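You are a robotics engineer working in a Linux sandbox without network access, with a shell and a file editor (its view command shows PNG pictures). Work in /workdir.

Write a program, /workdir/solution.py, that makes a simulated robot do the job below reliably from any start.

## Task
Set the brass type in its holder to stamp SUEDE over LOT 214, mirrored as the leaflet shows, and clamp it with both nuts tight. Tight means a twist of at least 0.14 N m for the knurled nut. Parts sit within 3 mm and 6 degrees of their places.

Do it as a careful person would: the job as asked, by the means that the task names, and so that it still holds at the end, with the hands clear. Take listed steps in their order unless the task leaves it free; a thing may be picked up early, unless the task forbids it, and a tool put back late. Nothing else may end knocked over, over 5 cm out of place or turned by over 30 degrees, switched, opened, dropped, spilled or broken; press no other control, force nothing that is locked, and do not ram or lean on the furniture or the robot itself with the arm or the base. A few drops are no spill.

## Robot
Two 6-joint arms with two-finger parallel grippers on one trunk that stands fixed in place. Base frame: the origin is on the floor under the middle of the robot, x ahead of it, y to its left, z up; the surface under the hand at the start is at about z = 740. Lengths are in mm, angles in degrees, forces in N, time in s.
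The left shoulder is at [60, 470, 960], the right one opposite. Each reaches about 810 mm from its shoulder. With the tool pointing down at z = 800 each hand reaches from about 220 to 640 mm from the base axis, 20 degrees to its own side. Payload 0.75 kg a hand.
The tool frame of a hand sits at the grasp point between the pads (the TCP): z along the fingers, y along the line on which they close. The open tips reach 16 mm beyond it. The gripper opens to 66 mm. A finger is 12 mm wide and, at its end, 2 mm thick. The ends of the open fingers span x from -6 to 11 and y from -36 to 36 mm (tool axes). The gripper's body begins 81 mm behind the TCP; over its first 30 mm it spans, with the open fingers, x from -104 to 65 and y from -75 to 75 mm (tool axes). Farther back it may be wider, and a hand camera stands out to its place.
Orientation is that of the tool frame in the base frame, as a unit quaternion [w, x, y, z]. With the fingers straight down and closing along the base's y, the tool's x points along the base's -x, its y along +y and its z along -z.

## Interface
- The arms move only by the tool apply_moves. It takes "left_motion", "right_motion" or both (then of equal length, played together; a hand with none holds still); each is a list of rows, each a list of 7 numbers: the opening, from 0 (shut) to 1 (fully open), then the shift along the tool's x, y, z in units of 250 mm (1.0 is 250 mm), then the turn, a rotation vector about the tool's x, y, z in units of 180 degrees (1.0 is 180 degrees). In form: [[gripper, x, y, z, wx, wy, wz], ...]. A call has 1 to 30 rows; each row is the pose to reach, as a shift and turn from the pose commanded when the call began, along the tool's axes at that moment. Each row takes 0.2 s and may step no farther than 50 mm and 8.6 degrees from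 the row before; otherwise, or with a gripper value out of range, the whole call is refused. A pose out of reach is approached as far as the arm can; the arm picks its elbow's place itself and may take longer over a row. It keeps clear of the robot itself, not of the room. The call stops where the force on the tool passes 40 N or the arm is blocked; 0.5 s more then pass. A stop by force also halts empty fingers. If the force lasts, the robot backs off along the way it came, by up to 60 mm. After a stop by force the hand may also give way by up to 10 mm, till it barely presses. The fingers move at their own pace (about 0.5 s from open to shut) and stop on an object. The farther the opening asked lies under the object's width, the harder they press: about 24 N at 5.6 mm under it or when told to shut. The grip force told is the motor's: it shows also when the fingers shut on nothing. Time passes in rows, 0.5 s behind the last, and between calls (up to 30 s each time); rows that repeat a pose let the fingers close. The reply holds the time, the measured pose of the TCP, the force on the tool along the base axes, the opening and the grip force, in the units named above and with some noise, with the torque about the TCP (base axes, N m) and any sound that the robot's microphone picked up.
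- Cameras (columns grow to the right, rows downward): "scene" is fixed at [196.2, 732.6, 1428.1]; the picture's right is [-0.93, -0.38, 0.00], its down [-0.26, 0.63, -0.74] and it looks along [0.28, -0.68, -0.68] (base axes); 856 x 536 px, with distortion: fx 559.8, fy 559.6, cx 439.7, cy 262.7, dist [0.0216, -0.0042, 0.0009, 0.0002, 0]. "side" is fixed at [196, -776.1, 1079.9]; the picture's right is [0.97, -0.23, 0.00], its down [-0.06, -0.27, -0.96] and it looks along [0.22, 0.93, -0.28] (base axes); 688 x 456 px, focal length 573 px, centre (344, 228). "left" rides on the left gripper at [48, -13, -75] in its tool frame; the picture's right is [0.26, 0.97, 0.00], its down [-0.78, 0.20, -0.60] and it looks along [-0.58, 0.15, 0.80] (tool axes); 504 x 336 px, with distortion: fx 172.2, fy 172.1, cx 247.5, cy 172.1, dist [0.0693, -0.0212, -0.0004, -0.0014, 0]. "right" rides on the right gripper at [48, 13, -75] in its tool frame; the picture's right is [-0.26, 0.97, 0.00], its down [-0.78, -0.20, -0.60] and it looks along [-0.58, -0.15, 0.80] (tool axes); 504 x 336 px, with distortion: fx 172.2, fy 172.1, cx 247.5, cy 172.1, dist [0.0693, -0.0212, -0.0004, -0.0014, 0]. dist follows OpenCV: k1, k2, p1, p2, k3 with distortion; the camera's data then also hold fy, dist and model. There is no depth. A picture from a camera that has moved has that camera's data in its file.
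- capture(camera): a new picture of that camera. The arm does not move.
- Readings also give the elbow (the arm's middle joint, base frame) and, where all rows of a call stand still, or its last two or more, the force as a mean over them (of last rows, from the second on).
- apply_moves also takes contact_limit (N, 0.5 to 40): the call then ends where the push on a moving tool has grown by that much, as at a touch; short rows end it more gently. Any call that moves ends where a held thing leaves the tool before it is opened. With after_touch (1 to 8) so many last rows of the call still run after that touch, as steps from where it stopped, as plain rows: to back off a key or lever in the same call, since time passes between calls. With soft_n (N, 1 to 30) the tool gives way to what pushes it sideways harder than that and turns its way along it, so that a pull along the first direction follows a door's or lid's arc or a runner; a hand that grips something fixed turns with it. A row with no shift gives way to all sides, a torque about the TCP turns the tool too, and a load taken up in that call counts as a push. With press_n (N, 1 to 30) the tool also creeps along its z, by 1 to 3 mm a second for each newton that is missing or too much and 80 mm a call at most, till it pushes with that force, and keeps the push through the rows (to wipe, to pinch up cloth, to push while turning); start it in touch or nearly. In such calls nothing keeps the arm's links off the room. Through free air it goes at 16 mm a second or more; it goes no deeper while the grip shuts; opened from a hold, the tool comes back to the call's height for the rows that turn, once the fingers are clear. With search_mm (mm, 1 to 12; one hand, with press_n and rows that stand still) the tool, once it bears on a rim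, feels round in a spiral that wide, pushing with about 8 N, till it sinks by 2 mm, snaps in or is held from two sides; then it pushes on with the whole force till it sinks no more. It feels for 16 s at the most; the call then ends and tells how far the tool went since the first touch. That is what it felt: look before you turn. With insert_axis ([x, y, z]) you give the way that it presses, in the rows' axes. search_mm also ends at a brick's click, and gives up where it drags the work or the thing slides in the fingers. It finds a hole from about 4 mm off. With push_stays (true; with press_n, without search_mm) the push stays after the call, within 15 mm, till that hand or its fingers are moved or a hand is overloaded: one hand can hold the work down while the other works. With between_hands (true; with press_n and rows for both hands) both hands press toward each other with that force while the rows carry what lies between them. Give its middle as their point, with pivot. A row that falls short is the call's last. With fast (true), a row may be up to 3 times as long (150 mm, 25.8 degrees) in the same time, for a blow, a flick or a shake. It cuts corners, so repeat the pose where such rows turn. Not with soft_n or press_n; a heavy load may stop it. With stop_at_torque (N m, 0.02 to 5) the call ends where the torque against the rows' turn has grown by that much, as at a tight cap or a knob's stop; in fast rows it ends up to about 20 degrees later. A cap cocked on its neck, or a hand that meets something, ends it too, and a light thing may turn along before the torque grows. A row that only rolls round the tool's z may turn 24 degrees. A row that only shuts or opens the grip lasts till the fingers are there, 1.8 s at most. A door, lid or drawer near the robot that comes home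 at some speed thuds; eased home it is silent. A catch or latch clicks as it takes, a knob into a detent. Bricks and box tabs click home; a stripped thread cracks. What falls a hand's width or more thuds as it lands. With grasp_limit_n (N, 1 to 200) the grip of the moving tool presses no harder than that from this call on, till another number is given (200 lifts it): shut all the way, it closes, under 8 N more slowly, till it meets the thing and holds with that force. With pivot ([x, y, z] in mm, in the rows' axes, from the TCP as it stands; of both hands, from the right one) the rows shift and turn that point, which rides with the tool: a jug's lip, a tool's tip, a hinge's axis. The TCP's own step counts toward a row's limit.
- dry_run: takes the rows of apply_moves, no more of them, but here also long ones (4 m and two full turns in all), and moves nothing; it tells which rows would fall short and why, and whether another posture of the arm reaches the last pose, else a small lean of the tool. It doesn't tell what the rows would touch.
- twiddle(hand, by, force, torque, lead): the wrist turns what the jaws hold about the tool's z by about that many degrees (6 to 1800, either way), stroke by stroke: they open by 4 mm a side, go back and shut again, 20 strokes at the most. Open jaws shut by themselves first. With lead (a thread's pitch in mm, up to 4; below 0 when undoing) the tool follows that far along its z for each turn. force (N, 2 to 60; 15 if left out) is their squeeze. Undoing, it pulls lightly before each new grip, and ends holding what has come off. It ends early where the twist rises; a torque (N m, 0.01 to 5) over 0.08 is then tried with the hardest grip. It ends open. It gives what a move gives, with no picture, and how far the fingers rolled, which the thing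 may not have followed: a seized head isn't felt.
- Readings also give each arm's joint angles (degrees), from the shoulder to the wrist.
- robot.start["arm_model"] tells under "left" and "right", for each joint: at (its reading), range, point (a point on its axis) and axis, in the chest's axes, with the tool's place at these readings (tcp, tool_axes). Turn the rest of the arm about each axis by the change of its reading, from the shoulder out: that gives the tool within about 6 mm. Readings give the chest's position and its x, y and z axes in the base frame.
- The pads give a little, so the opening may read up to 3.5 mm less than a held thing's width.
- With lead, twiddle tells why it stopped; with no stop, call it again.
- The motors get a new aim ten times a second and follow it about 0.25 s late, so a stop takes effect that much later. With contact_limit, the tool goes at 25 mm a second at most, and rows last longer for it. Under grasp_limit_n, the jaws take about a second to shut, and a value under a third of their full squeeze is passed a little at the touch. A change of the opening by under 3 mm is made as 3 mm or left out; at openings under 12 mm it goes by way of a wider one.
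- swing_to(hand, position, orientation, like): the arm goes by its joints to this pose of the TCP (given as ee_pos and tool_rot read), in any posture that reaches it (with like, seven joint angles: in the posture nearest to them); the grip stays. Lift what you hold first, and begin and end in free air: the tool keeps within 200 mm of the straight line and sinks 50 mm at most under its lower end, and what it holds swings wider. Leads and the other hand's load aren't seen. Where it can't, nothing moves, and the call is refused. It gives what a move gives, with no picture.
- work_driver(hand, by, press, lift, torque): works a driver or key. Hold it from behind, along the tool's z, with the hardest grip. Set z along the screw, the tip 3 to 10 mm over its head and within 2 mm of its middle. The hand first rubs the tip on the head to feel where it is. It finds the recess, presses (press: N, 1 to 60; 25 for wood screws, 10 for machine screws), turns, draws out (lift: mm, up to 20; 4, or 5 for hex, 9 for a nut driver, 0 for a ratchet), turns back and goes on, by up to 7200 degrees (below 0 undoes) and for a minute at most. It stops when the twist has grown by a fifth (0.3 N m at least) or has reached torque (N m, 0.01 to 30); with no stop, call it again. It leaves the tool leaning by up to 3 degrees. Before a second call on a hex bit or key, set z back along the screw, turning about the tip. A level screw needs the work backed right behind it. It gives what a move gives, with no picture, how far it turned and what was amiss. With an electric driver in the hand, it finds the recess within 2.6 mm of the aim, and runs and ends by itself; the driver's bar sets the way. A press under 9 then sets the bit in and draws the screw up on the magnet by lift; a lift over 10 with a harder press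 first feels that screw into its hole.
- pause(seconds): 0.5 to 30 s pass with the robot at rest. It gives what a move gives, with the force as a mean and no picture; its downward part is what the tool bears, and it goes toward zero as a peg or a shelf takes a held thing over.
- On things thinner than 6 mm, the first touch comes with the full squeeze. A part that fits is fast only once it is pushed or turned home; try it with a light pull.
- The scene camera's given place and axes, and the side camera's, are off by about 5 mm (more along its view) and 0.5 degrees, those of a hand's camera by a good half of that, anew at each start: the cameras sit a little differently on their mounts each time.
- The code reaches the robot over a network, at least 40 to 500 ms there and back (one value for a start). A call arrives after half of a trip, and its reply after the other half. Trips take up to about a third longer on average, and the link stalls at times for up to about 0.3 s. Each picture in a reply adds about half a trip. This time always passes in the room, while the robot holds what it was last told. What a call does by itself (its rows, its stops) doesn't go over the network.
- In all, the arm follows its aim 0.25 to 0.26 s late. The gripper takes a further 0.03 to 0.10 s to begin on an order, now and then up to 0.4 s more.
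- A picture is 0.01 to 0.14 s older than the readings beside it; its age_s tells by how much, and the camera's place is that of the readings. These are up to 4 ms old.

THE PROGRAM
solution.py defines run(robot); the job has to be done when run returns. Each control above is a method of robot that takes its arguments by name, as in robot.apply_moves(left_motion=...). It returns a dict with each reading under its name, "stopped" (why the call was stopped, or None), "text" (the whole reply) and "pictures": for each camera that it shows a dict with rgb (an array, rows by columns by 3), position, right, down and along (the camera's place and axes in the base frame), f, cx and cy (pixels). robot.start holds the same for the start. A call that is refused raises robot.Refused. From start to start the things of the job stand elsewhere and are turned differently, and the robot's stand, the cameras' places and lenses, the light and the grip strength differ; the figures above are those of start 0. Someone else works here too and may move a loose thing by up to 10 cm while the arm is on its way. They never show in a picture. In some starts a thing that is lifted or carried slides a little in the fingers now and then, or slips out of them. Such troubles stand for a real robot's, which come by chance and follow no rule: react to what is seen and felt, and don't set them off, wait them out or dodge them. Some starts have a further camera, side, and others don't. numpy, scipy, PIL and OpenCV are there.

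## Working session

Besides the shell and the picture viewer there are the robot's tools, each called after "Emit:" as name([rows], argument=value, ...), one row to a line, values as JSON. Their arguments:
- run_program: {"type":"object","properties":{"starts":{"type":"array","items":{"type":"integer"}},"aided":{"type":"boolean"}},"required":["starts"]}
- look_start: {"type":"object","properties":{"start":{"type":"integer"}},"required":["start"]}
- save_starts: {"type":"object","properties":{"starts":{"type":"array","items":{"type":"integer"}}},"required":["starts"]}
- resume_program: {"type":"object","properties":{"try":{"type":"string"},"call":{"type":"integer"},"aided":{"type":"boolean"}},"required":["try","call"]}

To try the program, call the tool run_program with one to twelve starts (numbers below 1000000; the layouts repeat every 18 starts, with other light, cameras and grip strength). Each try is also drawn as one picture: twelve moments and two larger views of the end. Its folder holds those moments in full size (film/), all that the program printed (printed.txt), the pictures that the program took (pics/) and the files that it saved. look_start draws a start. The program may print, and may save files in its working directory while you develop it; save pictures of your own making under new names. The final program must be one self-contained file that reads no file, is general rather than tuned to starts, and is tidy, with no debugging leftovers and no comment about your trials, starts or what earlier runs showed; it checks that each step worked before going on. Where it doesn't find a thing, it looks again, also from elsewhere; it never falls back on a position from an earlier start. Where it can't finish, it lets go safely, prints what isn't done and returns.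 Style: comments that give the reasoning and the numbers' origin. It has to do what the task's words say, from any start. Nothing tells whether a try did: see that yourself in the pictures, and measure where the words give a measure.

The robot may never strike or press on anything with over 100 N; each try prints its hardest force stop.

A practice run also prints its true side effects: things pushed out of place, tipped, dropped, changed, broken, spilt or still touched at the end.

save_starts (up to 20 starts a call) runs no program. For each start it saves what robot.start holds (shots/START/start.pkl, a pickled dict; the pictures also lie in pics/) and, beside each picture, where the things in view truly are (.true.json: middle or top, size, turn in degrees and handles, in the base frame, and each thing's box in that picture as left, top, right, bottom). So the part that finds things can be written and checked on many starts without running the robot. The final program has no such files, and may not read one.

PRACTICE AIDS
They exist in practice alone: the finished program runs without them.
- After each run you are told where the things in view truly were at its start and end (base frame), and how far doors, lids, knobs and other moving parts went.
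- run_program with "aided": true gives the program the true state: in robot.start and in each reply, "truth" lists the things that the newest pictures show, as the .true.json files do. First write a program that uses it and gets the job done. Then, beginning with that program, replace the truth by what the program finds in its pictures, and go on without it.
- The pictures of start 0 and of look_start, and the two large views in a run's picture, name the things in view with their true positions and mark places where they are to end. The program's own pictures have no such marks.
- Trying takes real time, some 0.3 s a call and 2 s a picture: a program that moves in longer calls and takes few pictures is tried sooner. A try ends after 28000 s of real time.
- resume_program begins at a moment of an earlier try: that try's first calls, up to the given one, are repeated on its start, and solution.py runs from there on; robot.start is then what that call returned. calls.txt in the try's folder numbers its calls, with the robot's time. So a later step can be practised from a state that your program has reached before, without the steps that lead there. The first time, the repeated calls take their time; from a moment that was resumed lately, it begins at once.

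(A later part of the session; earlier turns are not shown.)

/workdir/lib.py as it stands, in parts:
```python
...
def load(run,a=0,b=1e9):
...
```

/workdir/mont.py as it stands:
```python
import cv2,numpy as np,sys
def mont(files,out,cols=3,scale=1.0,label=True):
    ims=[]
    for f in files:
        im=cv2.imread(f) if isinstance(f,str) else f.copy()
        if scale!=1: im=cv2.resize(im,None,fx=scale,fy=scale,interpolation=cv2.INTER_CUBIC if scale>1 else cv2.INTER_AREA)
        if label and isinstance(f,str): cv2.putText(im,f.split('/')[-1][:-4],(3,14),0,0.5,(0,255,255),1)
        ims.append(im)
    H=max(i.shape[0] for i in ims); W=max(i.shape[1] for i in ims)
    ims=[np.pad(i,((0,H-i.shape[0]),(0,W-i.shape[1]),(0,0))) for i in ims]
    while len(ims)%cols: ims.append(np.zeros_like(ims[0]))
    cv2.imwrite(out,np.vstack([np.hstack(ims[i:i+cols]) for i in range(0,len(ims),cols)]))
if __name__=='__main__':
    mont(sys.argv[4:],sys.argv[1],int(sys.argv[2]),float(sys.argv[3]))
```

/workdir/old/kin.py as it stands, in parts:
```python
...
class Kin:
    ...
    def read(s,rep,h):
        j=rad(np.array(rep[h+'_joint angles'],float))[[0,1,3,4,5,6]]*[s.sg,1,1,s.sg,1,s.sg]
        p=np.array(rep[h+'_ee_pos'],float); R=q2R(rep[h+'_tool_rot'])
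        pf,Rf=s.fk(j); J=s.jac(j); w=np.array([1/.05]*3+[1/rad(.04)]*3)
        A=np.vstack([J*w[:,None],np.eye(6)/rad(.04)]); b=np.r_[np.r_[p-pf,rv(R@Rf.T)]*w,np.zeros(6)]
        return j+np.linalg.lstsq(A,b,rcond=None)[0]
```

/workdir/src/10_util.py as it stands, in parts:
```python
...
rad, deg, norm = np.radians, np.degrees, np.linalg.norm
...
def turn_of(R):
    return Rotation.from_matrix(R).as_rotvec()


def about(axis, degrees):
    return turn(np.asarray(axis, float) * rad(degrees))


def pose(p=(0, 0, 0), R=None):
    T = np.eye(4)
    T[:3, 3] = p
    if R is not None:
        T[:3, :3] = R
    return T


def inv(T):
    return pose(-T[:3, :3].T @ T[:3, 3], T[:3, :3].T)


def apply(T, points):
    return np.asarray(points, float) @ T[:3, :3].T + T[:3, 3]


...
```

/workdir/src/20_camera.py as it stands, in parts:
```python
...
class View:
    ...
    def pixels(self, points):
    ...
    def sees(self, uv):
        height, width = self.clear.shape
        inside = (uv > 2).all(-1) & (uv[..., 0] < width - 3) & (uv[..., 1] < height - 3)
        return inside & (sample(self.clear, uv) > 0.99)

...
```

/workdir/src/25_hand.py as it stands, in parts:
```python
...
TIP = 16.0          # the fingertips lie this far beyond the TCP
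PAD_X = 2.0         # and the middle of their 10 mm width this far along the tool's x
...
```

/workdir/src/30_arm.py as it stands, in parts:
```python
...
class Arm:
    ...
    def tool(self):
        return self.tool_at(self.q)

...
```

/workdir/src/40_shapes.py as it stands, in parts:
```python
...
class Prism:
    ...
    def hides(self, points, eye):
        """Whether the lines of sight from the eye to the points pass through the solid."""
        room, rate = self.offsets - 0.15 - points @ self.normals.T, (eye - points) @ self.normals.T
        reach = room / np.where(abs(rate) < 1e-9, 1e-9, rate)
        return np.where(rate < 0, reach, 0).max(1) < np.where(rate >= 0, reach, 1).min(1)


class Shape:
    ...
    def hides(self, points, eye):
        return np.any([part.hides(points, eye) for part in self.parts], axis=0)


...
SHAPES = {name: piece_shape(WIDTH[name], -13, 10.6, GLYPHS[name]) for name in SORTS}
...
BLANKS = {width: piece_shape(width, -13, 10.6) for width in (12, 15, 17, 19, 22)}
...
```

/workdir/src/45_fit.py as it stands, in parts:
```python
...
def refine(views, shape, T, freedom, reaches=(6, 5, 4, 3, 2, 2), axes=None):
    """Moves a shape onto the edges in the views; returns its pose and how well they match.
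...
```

View /workdir/o.png

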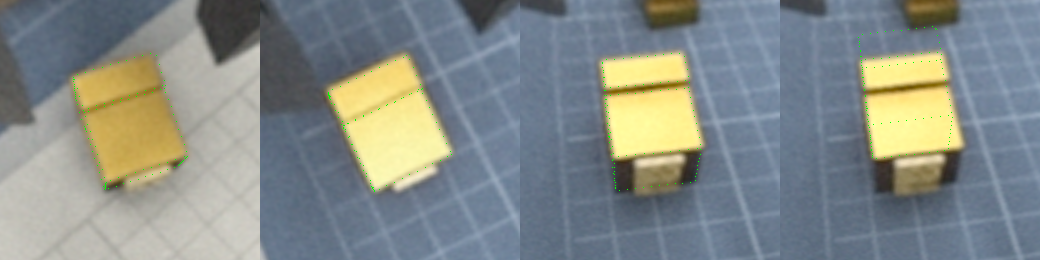

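```bash
cd /workdir && ls runs | tail -22 | tr '\n' ' '; for s in 1 3; do echo == $s; grep -E 'load|TROUBLE' runs/036_start$s/say.txt | cut -c1-150 | head -34; done
```

```text
028_start7 029_start4 029_start7 030_start4 030_start7 031_start4 031_start7 032_start7 033_start7 034_start7 035_start4 035_start7 036_start0 036_start1 036_start17 036_start2 036_start3 036_start5 036_start6 036_start8 037_start2 038_start7 == 1
[101 256s]   load S [-0.03  0.17  0.33] [-0.22 -0.3   0.12] 0.59 gap 15.0 true[-0.22  0.67  1.14] yaw -0 tilt 1/1
[115 288s]   load S [ 0.05 -0.41  0.2 ] [ 1.   -0.58 -0.27] 0.57 gap 15.0 true[0.46 0.21 1.49] yaw 0 tilt 1/1
[117 291s]   load S [ 0.13 -0.28 -0.07] [ 0.88  0.23 -0.15] 0.6 gap 15.0 true[0.41 0.39 1.31] yaw 0 tilt 1/2
[140 345s]   load U [-1.12 -0.17  1.32] [-0.06  2.67 -0.03] 0.62 gap 15.2 true[0.66 0.14 0.83] yaw 0 tilt 2/2
[142 348s]   load U [-0.11 -0.15  0.15] [ 0.68 -0.03 -0.3 ] 0.59 gap 15.2 true[-0.02  0.65 -0.03] yaw 0 tilt 1/1
[173 432s]   load E [ 0.95 -0.09  0.4 ] [-0.04  0.86  0.01] 0.73 gap 15.2 true[ 0.44 -0.18  0.58] yaw 0 tilt 1/0
[175 436s]   load E [ 0.08 -0.24 -0.15] [0.84 0.02 0.09] 0.74 gap 15.2 true[0.34 0.9  0.22] yaw 0 tilt 1/1
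[190 477s] TROUBLE the left arm was stopped: stopped in row 9 (left hand): the held thing left the tool; the commanded pose is now the measured one
[215 544s]   load type [-0.08 -0.02 -0.76] [0.05 3.81 0.05] 0.65 gap 15.2 true[-0.03  0.06  0.82] yaw -0 tilt 26/28
[221 555s] TROUBLE the type is not where it was expected
[243 675s]   load D [ 0.83 -0.08 -0.4 ] [ 0.11  0.77 -0.44] 0.65 gap 15.2 true[0.15 0.16 0.14] yaw 1 tilt 1/1
[245 679s]   load D [ 0.28 -0.12 -0.34] [ 0.21  0.3  -0.3 ] 0.62 gap 15.2 true[-0.04  0.31  0.2 ] yaw 1 tilt 0/1
[268 735s]   load E [-0.19 -0.05  0.13] [0.22 1.18 0.32] 0.74 gap 15.0 true[-0.11 -0.05  0.12] yaw -0 tilt 1/0
[270 739s]   load E [0.28 0.07 0.02] [-0.24  1.8  -0.01] 0.67 gap 15.0 true[0.08 0.02 0.13] yaw 0 tilt 2/2
[295 803s]   load L [-0.74 -0.05  0.3 ] [ 0.91  1.65 -0.59] 0.6 gap 14.0 true[-0.05  0.82 -1.1 ] yaw 1 tilt 2/1
[297 807s]   load L [-0.01  0.03  0.17] [ 0.22  0.49 -0.1 ] 0.55 gap 14.0 true[ 0.01  0.6  -1.7 ] yaw 0 tilt 0/2
[315 853s] TROUBLE the left arm was stopped: stopped in row 8 (left hand): the held thing left the tool; the commanded pose is now the measured one
[330 891s] TROUBLE no way was found to move the type
[332 896s] TROUBLE no way was found to move the type
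[334 899s] TROUBLE no way was found to move the type
[336 902s] TROUBLE no way was found to move the type
[338 906s] TROUBLE no way was found to move the type
[340 909s] TROUBLE no way was found to move the type
[342 912s] TROUBLE no way was found to move the type
== 3
[102 272s]   load S [1.05 0.07 0.84] [-0.32  0.68  0.1 ] 0.73 gap 14.8 true[ 0.6  -0.   -0.33] yaw 0 tilt 0/1
[104 276s]   load S [-0.08  0.07  0.14] [-0.49  0.03  0.08] 0.76 gap 14.8 true[ 0.4  -0.51  0.39] yaw 0 tilt 0/1
[129 340s]   load U [ 0.1  -0.3  -0.31] [ 0.34 -0.88  0.01] 0.79 gap 15.2 true[ 0.14 -0.31  0.34] yaw 0 tilt 1/0
[144 375s]   load U [ 0.07 -0.28 -0.41] [ 0.31  0.17 -0.27] 0.8 gap 15.2 true[-0.66  0.27 -0.18] yaw 1 tilt 0/0
[146 379s]   load U [ 0.14 -0.05 -0.39] [ 0.38 -0.12  0.02] 0.78 gap 15.2 true[-0.01  0.17  0.19] yaw 1 tilt 1/1
[157 407s]   load U [ 0.22  0.14 -0.58] [-0.14 -0.46  0.1 ] 0.81 gap 15.2 true[-0.58 -0.06  0.35] yaw 0 tilt 1/1
[170 447s] TROUBLE the right arm does not settle
[191 499s] TROUBLE the right arm was stopped: stopped in row 7 (right hand): the held thing left the tool; the commanded pose is now the measured one
```

```bash
cd /workdir && cat > m43.py <<'E'
exec(open('/workdir/lib.py').read())
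rng=np.random.default_rng(0)
def hyp(view,shape,tool,H):
    ax=tool[:3,:3]; pad=pose([PAD_X,0,TIP-5])
    T0,s0=refine([view],shape,tool@H,(1,.7,1,.5,.3,.5),(6,5,4,3,2,2),ax)
    fits=[refine([view],shape,tool@pad@pose([x,0,z],about(Y,a))@inv(pad)@H,(2,.7,2,.5,5,.5),(6,4,3,2),ax) for x,z,a in itertools.product((-5,0,5),(-5,0,5),(-24,-12,0,12,24))]
    T1,s1=max(fits,key=lambda f:f[1])
    return T0,s0,T1,s1
for run in sys.argv[1:]:
    d,V=load(run); off=d['dump']['off']
    for v in V:
        if not hasattr(v,'load') or v.load[0]=='bar': continue
        name,H=v.load; shape=SHAPES.get(name) or BLANKS[19]; t=time.time()
        T0,s0,T1,s1=hyp(v,shape,v.tool,H)
        D=inv(v.tool@H)
        rel=lambda T,T0:np.r_[(inv(v.tool)@T-inv(v.tool)@T0)[[0,2],3],deg(turn_of((inv(v.tool)@T)[:3,:3]@(inv(v.tool)@T0)[:3,:3].T))[1]]
        # a slide: the prior is wrong by this much
        e=pose([rng.uniform(-4,4),0,rng.uniform(-6,6)],about(Y,rng.uniform(-15,15)*rng.integers(2)))
        U0,u0,U1,u1=hyp(v,shape,v.tool,pose([3,0,11])@e@pose([-3,0,-11])@H)
        print(run[4:],v.call,name,f'H0 {s0:.2f}',rel(T0,v.tool@H).round(1),f'H1 {s1-s0:+.2f}',rel(T1,T0).round(1),f'| slid H0 {u0-s0:+.2f}',rel(U0,T0).round(1),f'H1 {u1-u0:+.2f}',rel(U1,T0).round(1))
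E
python3 m43.py 035_start7 036_start2 | sed 's/  */ /g' | awk 'NR%2==0'
```

```text
Traceback (most recent call last):
  File "/workdir/m43.py", line 12, in <module>
    if not hasattr(v,'load') or v.load[0]=='bar': continue
                                ~~~~~~^^^
TypeError: 'NoneType' object is not subscriptable
```

```bash
cd /workdir && sed -i "s/if not hasattr(v,'load') or/if not getattr(v,'load',None) or/" m43.py && python3 m43.py 035_start7 036_start2 | sed 's/  */ /g' | awk 'NR%2==0'
```

```text
start7 135 S H0 0.44 [-0.2 0.4 -0. ] H1 +0.09 [ -3.1 -7.3 -26.4] | slid H0 -0.28 [3.5 4.9 0. ] H1 +0.41 [ -6.4 -0.2 -26.7]
start7 161 U H0 0.48 [-0.1 0.4 -0. ] H1 +0.04 [ -7. -0.1 -26.4] | slid H0 -0.06 [ -4.8 3.2 -14. ] H1 +0.13 [ -7.5 3.5 -37.9]
start7 181 E H0 0.59 [ 0. -0.1 0. ] H1 +0.04 [ -8.5 3.4 -27.3] | slid H0 -0.17 [ -2.6 -2.3 -14.2] H1 +0.21 [ -8.4 3.1 -27.5]
start7 198 D H0 0.57 [0.4 0. 0.1] H1 +0.03 [ -7.7 1.7 -25.6] | slid H0 -0.26 [ 0.2 7.1 14.3] H1 +0.26 [-0.7 1.3 1.3]
start7 219 E H0 0.54 [ 0.2 -0. 0. ] H1 +0.05 [ -8.7 3.5 -27.2] | slid H0 -0.02 [-1.9 2.8 -0. ] H1 +0.07 [ -4.5 -4.9 -27.2]
start7 240 L H0 0.52 [-0.8 0.1 0. ] H1 +0.00 [-0.1 0.3 0.2] | slid H0 -0.10 [-0.5 1.4 -5.4] H1 +0.09 [-0.3 0.6 -0.3]
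start7 262 O H0 0.60 [-1. -0.2 -0.1] H1 +0.02 [ 0.1 -0.3 -1.7] | slid H0 -0.17 [ -1.1 0.7 -12.4] H1 +0.19 [-0.1 0. -1.4]
start7 278 O H0 0.54 [ 0.4 -0.4 0.1] H1 +0.03 [ -5.6 4.4 -12.8] | slid H0 -0.29 [ -5.1 -2.9 -10.6] H1 +0.29 [ 0.4 -0.7 0.6]
start7 298 T H0 0.59 [ 0.3 -0.1 0.1] H1 +0.03 [-0. -0. 0.9] | slid H0 -0.24 [-1.7 -3.3 -0.1] H1 +0.26 [-0.6 1. 2.3]
start7 316 spacer H0 0.61 [-0.1 -0.1 -0. ] H1 +0.10 [ 2.1 -4.2 -2.4] | slid H0 +0.01 [ 1.3 -2.6 -0. ] H1 +0.07 [ 3. -6. -3.3]
start7 360 2 H0 0.53 [0.3 0. 0. ] H1 +0.04 [ -8.3 2.8 -27.3] | slid H0 -0.09 [ 0.4 -0. 3.5] H1 +0.13 [ -8. 2.3 -27.1]
start7 379 1 H0 0.60 [0.2 0. 0. ] H1 -0.01 [-0.1 0.2 0.5] | slid H0 -0.22 [0.5 1.2 8.5] H1 +0.22 [-0.1 0.2 0.3]
start7 409 4 H0 0.48 [-0.2 -0. 0. ] H1 +0.11 [ -8.1 2. -27.7] | slid H0 -0.14 [-1.3 3.8 12.8] H1 +0.15 [-2.4 4.9 2.5]
start7 475 nut H0 0.54 [0.1 0.8 0. ] H1 +0.19 [-2.9 4.3 -0.7] | slid H0 -0.16 [ 3.5 -4.9 14.1] H1 +0.33 [-2. 2.9 0.8]
start7 632 nut H0 0.61 [-1. 0.8 0. ] H1 +0.11 [-1.4 2.4 3.8] | slid H0 -0.32 [2. 4.1 0. ] H1 +0.44 [-1.1 1.9 4.3]
start7 648 nut H0 0.61 [-0.6 0.4 -0. ] H1 +0.03 [-1.7 2.8 -2.2] | slid H0 -0.39 [2.8 1.4 0. ] H1 +0.43 [-1. 1.6 -1.4]
start2 82 S H0 0.64 [0.1 0.1 0. ] H1 +0.00 [-0.3 0.5 2.3] | slid H0 -0.13 [ 4.4 -5.3 10.1] H1 +0.20 [-0.1 -2.5 46.4]
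start2 120 U H0 0.56 [-0.2 0.2 -0. ] H1 +0.04 [ -8.5 5.2 -23.3] | slid H0 -0.11 [ 0.1 -4. -7.7] H1 +0.13 [ 0.8 -1.8 -2.7]
start2 128 U H0 0.63 [ 0.1 -0.2 -0. ] H1 +0.00 [ 0.1 -0.2 -0.3] | slid H0 -0.00 [-0. 0.1 0. ] H1 +0.01 [ 0.1 -0.2 -0.2]
start2 168 U H0 0.63 [ 0.1 -0.3 0. ] H1 +0.00 [ 0.1 -0.1 0.1] | slid H0 -0.33 [-0. 5.1 -4. ] H1 +0.33 [ 0.1 -0.1 -0. ]
start2 197 E H0 0.61 [ 0. -0.1 0. ] H1 +0.04 [ -7.5 2.7 -26.6] | slid H0 -0.06 [-1.8 2.9 -0. ] H1 +0.10 [ -5.6 3.9 -15.8]
start2 220 D H0 0.66 [ 0.3 -0.4 -0. ] H1 +0.02 [-1.2 0.3 -5.9] | slid H0 -0.24 [-0.8 -4.6 0.1] H1 +0.27 [-1.2 0.5 -5.6]
start2 263 type H0 0.58 [ 0.1 -0.2 0. ] H1 +0.01 [ 0.3 -0.5 0.8] | slid H0 -0.11 [ 1.9 -4.5 -0.1] H1 +0.12 [ 1.9 -4. 4.7]
start2 280 E H0 0.64 [-0.1 -0.1 -0. ] H1 +0.00 [ 0.1 -0.2 -0.6] | slid H0 -0.22 [-0.7 -1. 10.9] H1 +0.22 [-0.2 0.3 -0.4]
start2 318 E H0 0.64 [ 0.1 -0.2 -0. ] H1 +0.01 [ 0.8 -1.5 -2.2] | slid H0 -0.22 [-0.3 -1.9 11.4] H1 +0.23 [ 0.7 -1.3 -2.1]
start2 330 E H0 0.63 [ 0.6 -0.7 0.1] H1 +0.02 [ 0.2 -0.1 1.7] | slid H0 -0.26 [-0.1 3.3 -7.6] H1 +0.29 [ -8.6 2.8 -30.5]
start2 345 E H0 0.70 [-0.1 0. 0.1] H1 +0.01 [-0.2 0.4 1. ] | slid H0 -0.15 [-1.3 4.3 -0.1] H1 +0.17 [-0.7 1.2 1.2]
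start2 384 E H0 0.67 [0.1 0.2 0. ] H1 +0.00 [-0.1 0.3 0.5] | slid H0 -0.12 [-2.3 4.5 2.1] H1 +0.12 [-0.1 0.3 0.6]
start2 407 E H0 0.66 [ 0.6 -0.4 0.1] H1 +0.02 [-0.2 0.4 1.5] | slid H0 -0.20 [ 0.4 -2.5 5.1] H1 +0.22 [-0.3 0.7 1.8]
start2 431 L H0 0.72 [ 0. -0.4 0. ] H1 +0.05 [ -6.5 4. -17.5] | slid H0 -0.29 [-1.9 2.2 7.2] H1 +0.33 [ -6.5 4. -17.7]
start2 454 O H0 0.60 [ 0.1 -0.1 0. ] H1 -0.00 [-0.1 0.2 0.5] | slid H0 -0.32 [-1.5 -0.5 11.2] H1 +0.33 [ 0.3 -0.6 -0.3]
start2 487 O H0 0.64 [ 0.3 -0.2 -0. ] H1 +0.03 [ 0.5 -1.1 -2.1] | slid H0 -0.29 [ -3.8 -4.7 -12.8] H1 +0.32 [ 0.5 -1. -1.6]
start2 512 T H0 0.63 [-0.3 0.1 0. ] H1 +0.00 [-0.2 0.3 0.3] | slid H0 -0.04 [ 0.9 -1.5 -0. ] H1 +0.03 [ 0.3 -0.5 -0. ]
start2 547 T H0 0.78 [-0.1 -0.2 0. ] H1 +0.00 [ 0.1 -0.1 0.1] | slid H0 -0.02 [ 1.3 -2.4 -0.1] H1 +0.04 [ -3.5 0.5 -12.6]
start2 569 spacer H0 0.77 [ 0.2 -0. -0. ] H1 +0.15 [ 2.8 -6.5 -7.5] | slid H0 -0.16 [ 1.8 -0.1 9.4] H1 +0.31 [ 1.9 -5.2 -7.8]
start2 623 spacer H0 0.82 [-0.1 -0.3 0. ] H1 +0.10 [ 2.5 -3.4 3.2] | slid H0 +0.06 [ 1.3 -2.1 0. ] H1 +0.03 [ 3.5 -5.2 2.9]
start2 659 spacer H0 0.82 [-0.2 -0.4 0. ] H1 +0.10 [ 3.4 -5. 2.3] | slid H0 +0.11 [ 2.8 -4.7 0. ] H1 +0.00 [ 2.8 -4.5 0.4]
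start2 699 spacer H0 0.83 [-0. -0.2 0. ] H1 +0.05 [ 1.7 -3.6 -2.2] | slid H0 -0.03 [-0.4 -0.6 -2.5] H1 +0.08 [ 1.2 -2.9 -3.1]
start2 711 spacer H0 0.82 [ 0.3 -0.2 -0. ] H1 +0.11 [ 2.5 -3.3 2.9] | slid H0 -0.41 [0.2 3.6 0. ] H1 +0.48 [ 1.3 -1.9 0.8]
start2 760 spacer H0 0.86 [-0.1 -0.3 0. ] H1 +0.05 [ 1.6 -3.4 -2.2] | slid H0 -0.28 [-1.5 6. 14.2] H1 +0.27 [-0.1 1. 2.8]
start2 806 spacer H0 0.84 [ 0.2 -0.2 -0. ] H1 +0.11 [ 2.4 -3.6 1.2] | slid H0 -0.21 [-0.1 1. 0.1] H1 +0.32 [ 2.1 -3.1 1.3]
start2 847 spacer H0 0.87 [ 0. -0.2 0. ] H1 +0.04 [ 2.2 -3. 2.7] | slid H0 -0.13 [-1. 1.3 -0. ] H1 +0.16 [ 0.8 -1.1 1.1]
```

```bash
cd /workdir && cat > m44.py <<'E'
exec(open('/workdir/m43.py').read().split('for run')[0])
rows=[]
for run,calls in (('035_start7',(135,409,316,475)),('036_start2',(263,569))):
    d,V=load(run,min(calls),max(calls))
    for v in V:
        if v.call not in calls: continue
        name,H=v.load; shape=SHAPES.get(name) or BLANKS[19]
        T0,s0,T1,s1=hyp(v,shape,v.tool,H); col=[]
        for T in (T0,T1):
            im=cv2.resize(bgr(255*(v.rgb.clip(0,255)/255)**.7*(.6+.4*v.clear[...,None]))[130:250,188:308],None,fx=2,fy=2,interpolation=cv2.INTER_CUBIC)
            m=shape.marks[~shape.hides(shape.marks[:,:3],apply(inv(T),v.eye))]; uv=v.pixels(apply(T,m[:,:3])); uv=uv[v.sees(uv)]
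            for x,y in (uv-[188,130]+.5)*2:
                if 0<=x<240 and 0<=y<240: im[int(y),int(x)]=(0,0,255)
            col.append(im[:,25:215])
        rows.append(np.vstack(col))
cv2.imwrite('o.png',np.hstack(rows))
E
python3 m44.py
```

```text
(no output)
```

View /workdir/o.png

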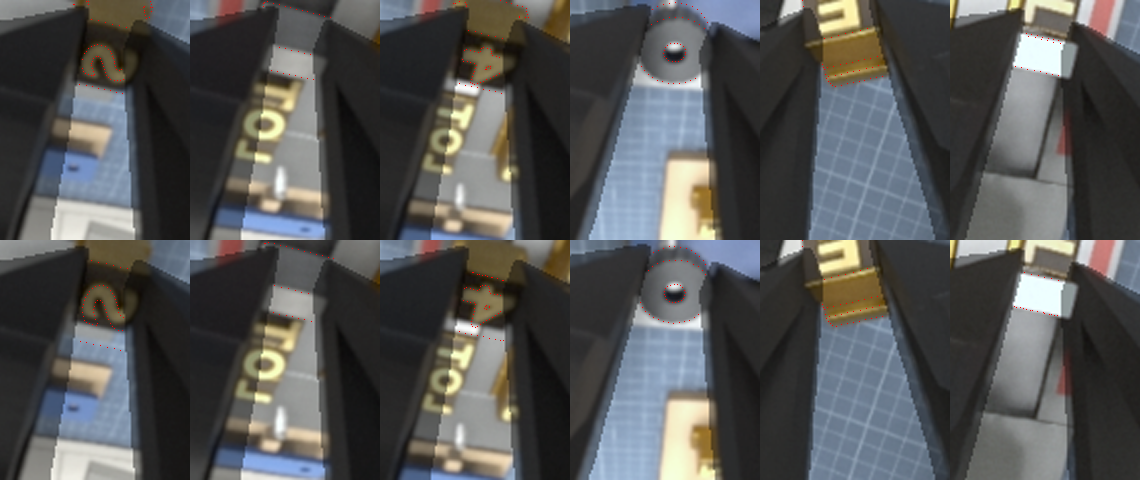

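```bash
cd /workdir
grep -h ' over ' runs/03[56]_*/say.txt | sed 's/.*over//; s/[][]/ /g; s/down//' | awk '{printf "%s%.1f,%.1f>%.1f,%.1f,%.1f", (NR%5==1?"\n":" | "),$1,$2,$4,$5,$6}'; echo; grep -h -E 'bar |drop from|guided|load bar' runs/035_start7/say.txt runs/035_start4/say.txt | cut -c1-170; cat ed.py
```

```text
-2.7,0.2>-2.8,-0.1,0.4 | -3.3,0.3>-2.7,0.3,1.1 | -2.5,0.2>-2.4,0.0,0.9 | -3.0,0.5>-3.0,0.2,1.4 | -2.5,0.2>0.6,0.3,6.6
-2.8,1.1>0.6,4.1,8.3 | -3.6,-0.4>0.8,0.4,6.8 | -3.1,1.6>0.8,4.0,8.4 | -3.3,-1.6>0.6,-0.6,1.0 | -3.2,-0.6>-3.0,-0.4,0.2
-3.3,-0.4>-3.2,-0.4,1.2 | -3.5,0.2>-2.8,0.1,0.0 | -2.6,-0.1>-2.5,0.0,0.7 | -2.6,-0.1>-1.6,-0.3,0.8 | -3.3,-0.1>-2.3,0.1,0.5
-2.5,-0.3>-0.3,0.7,7.3 | -3.1,-0.2>-0.7,-0.1,-0.2 | -0.1,-0.3>0.3,-0.7,-1.5 | 0.2,-0.4>0.6,-0.1,-0.9 | -2.9,0.2>-4.0,-0.6,0.3
-3.0,0.7>-3.7,-0.8,0.5 | -3.5,0.1>-4.1,-0.6,0.9 | -2.7,-0.3>-2.8,-0.6,0.1 | -2.9,-0.0>-0.7,-0.1,-0.2 | -3.1,-0.1>-2.1,-0.3,1.2
-2.6,-0.2>-2.0,-0.9,-0.1 | -3.4,0.4>-2.6,-0.8,0.6 | -3.6,0.0>-2.4,-1.3,0.0 | -3.0,0.2>-3.8,-1.0,0.1 | -3.3,0.2>-2.5,-0.6,0.7
-2.9,0.2>-0.5,-0.5,0.2 | 0.2,-0.1>0.2,-0.0,-0.5 | 0.1,0.3>-0.4,0.1,-1.2 | -2.9,-0.4>-3.6,-0.2,2.3 | -3.0,0.4>-3.1,0.7,0.6
-2.5,0.3>-3.0,0.2,0.5 | -3.3,-0.0>-2.2,0.1,0.9 | -3.3,-0.5>-0.8,0.6,0.1 | -3.2,0.4>-4.3,-0.5,-0.3 | -2.8,-0.2>-4.2,-0.9,7.6
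-3.2,1.1>-4.8,-0.8,8.1 | -3.4,-0.9>-4.2,-2.1,8.0 | -2.5,1.3>-4.7,-1.6,9.5 | -2.6,-1.1>-4.3,-3.1,10.4 | -2.6,-0.1>-5.2,-2.5,7.5
-3.2,1.3>-4.7,-0.7,7.1 | -2.7,-1.0>-4.4,-2.6,8.8 | -3.0,1.0>-5.7,-0.8,9.2 | -2.5,-1.1>-6.5,-4.8,10.9 | -2.8,-0.0>-5.2,-2.5,8.8
-2.5,0.5>-4.6,-2.0,8.8 | -3.8,-0.5>-5.3,-2.5,8.8 | -3.0,1.6>-6.2,-1.0,8.0 | -3.0,-1.4>-5.7,-3.0,9.2 | -2.5,0.3>-3.2,-0.0,0.3
-2.5,0.1>-4.9,0.0,0.5 | -3.4,0.1>-3.0,-0.1,0.3 | -3.2,-0.4>-4.2,0.0,1.5 | -2.8,-0.0>-0.3,0.4,1.6 | -3.2,-0.1>-3.6,-0.2,-0.4
-2.8,-0.6>-3.5,-0.4,3.0 | -3.0,-0.2>-2.8,-0.8,0.9 | -2.7,0.7>-1.5,-0.2,0.6 | -3.4,0.3>-3.2,0.1,1.4 | -3.0,1.1>-0.7,0.5,5.3
-3.4,1.1>-3.7,0.2,0.6 | -2.8,-0.1>-1.7,0.0,4.9 | -3.0,1.0>-2.5,-0.6,2.3 | -2.8,0.6>-1.7,0.1,1.1 | -2.5,-0.1>-2.1,0.5,1.5
-2.7,0.1>-0.5,1.7,8.4 | -3.2,0.3>-0.5,0.8,7.4 | -2.9,-1.1>-0.6,0.6,7.3 | -2.7,1.1>-0.5,3.4,8.6 | -3.3,-1.8>-0.9,0.7,7.2
-2.6,-0.3>-0.1,1.0,6.9 | -3.6,1.2>-0.3,3.2,8.1 | -2.9,-0.8>-2.2,-0.3,1.1 | -2.6,0.2>-2.5,1.2,0.6 | -2.5,-0.7>-2.0,-0.0,0.8
-3.2,-0.1>-1.9,1.0,0.2 | -3.0,-0.6>-2.7,1.4,1.6 | -2.5,0.6>-2.4,2.6,11.6 | -3.6,0.1>-2.1,0.8,10.7 | -4.2,-0.0>-4.5,0.2,0.3
-3.7,-0.5>-2.8,2.0,2.6 | -2.2,0.0>-2.6,0.8,5.6 | -3.4,0.2>-5.5,-0.5,3.5 | -3.5,1.0>-5.6,-0.8,0.5 | -3.2,-0.3>-4.7,-0.6,-0.1
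-3.3,0.7>-1.3,1.0,3.0 | -2.7,0.4>-2.6,0.8,1.5 | -3.6,0.1>-2.0,0.4,1.2 | -2.6,-0.2>-2.2,0.4,2.0 | -2.6,-0.2>0.6,0.6,1.2
-2.6,-0.0>-2.2,-0.5,0.8 | -3.3,-0.0>-2.6,0.1,0.8 | -3.0,-0.6>-3.1,0.4,1.0 | -2.5,0.3>-2.0,0.8,7.3 | -3.0,-1.0>-2.1,0.4,1.0
-3.0,0.2>-3.8,0.2,-0.1 | -2.8,0.5>-7.1,0.3,7.9 | -3.5,-1.1>-4.0,-0.9,2.9 | -3.1,0.2>-3.1,-0.0,1.1 | -3.5,0.2>-2.2,-0.2,1.0
-3.2,-0.2>-3.3,-0.1,1.2 | -2.6,0.4>-2.8,0.3,1.6 | -2.8,0.4>0.3,-0.8,6.9 | -2.9,0.7>1.1,-0.3,7.0 | -3.5,-0.6>0.4,0.2,6.8
-2.6,1.0>-0.3,0.6,1.8 | -3.2,0.1>-3.8,0.3,1.2 | -3.4,-0.1>-3.3,0.1,-0.1 | -3.5,-0.1>-2.7,0.2,1.0 | -3.5,0.1>-2.6,-0.6,6.6
-2.8,-0.5>-1.1,-0.2,4.0 | -2.7,0.9>-3.0,-0.0,0.4 | -2.7,-0.3>-1.8,0.2,0.5 | -3.1,-0.3>-2.0,-0.4,2.8 | -3.2,-0.4>-0.4,0.9,1.8
[430 933s]   bar [ 152.74   33.93   -4.94  154.86 -130.06   -3.9 ] 0.49 true[0.24 0.59 0.61] yaw -1 tilt 0/0
[432 936s]   confirm bar [ 0.23 -0.5   0.01] 0.46 True true[0.47 0.09 0.61] yaw -0 tilt 0/0
[441 958s]   grasp bar left lean 5 width 20.95738949442825 gap 20.7 final True [-0.36  1.01  0.77]
[444 965s]   load bar [-0.    0.05 -0.06] [ 0.89  0.34 -0.14] 0.53 gap 20.7 true[-0.39 -0.27  0.63] yaw -0 tilt 1/0
[446 968s]   load bar [-0.   -0.14 -0.32] [ 0.41  0.22 -0.16] 0.56 gap 20.7 true[-0.92  0.39  1.15] yaw -0 tilt 1/1
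[449 975s]   drop from [ 0.05 -0.27 23.8 ]
[455 984s]   bar [ 83.53  -0.38  16.98 -80.43   1.22  20.07] 0.5 true[-0.37  0.5   1.27] yaw -1 tilt 1/0
[457 987s]   confirm bar [-0.08 -0.86 -0.01] 0.54 True true[-0.45 -0.36  1.27] yaw 0 tilt 1/0
[459 992s]   grasp bar left lean 1 width 20.6 gap 20.7 final True [ 0.09 -0.93 -0.4 ]
[467 1004s]   bar [ 81.29  -0.45   3.29 -82.7   -0.4    1.97] 0.44 true[-0.09 -0.12 -0.6 ] yaw -0 tilt 0/0
[394 968s]   bar [-85.83 120.83  -5.09  78.14 123.97  -5.12] 0.58 true[-0.17  0.27  0.17] yaw 0 tilt 2/0
[396 974s]   confirm bar [ 0.18 -0.54  0.01] 0.44 True true[ 0.01 -0.27  0.18] yaw 0 tilt 2/0
[400 985s]   grasp bar left lean 11 width 21.15528060038614 gap 20.8 final True [ 0.32  0.26 -0.1 ]
[403 990s]   load bar [ 0.   -0.03 -0.18] [-0.22  0.74  0.03] 0.73 gap 20.8 true[0.39 0.15 0.56] yaw -0 tilt 1/2
[405 993s]   load bar [ 0.    0.04 -0.11] [-0.2   0.02  0.05] 0.73 gap 20.8 true[-0.05 -0.22 -0.17] yaw 0 tilt 0/2
[408 1002s]   drop from [ 0.12  0.35 25.75]
[414 1011s]   bar [ 82.05  -0.92   2.97 -81.95  -0.57   3.11] 0.62 true[-0.24 -0.26 -0.48] yaw -0 tilt 2/0
def sub(f,a,b,c=1):
    f='/workdir/'+f; s=open(f).read(); assert a in s,(f,a); open(f,'w').write(s.replace(a,b,c))
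def cut(f,a,b,new):
    """replace from marker a up to (not including) marker b (None = end)"""
    f='/workdir/'+f; s=open(f).read(); i=s.index(a); j=len(s) if b is None else s.index(b,i); open(f,'w').write(s[:i]+new+s[j:])
```

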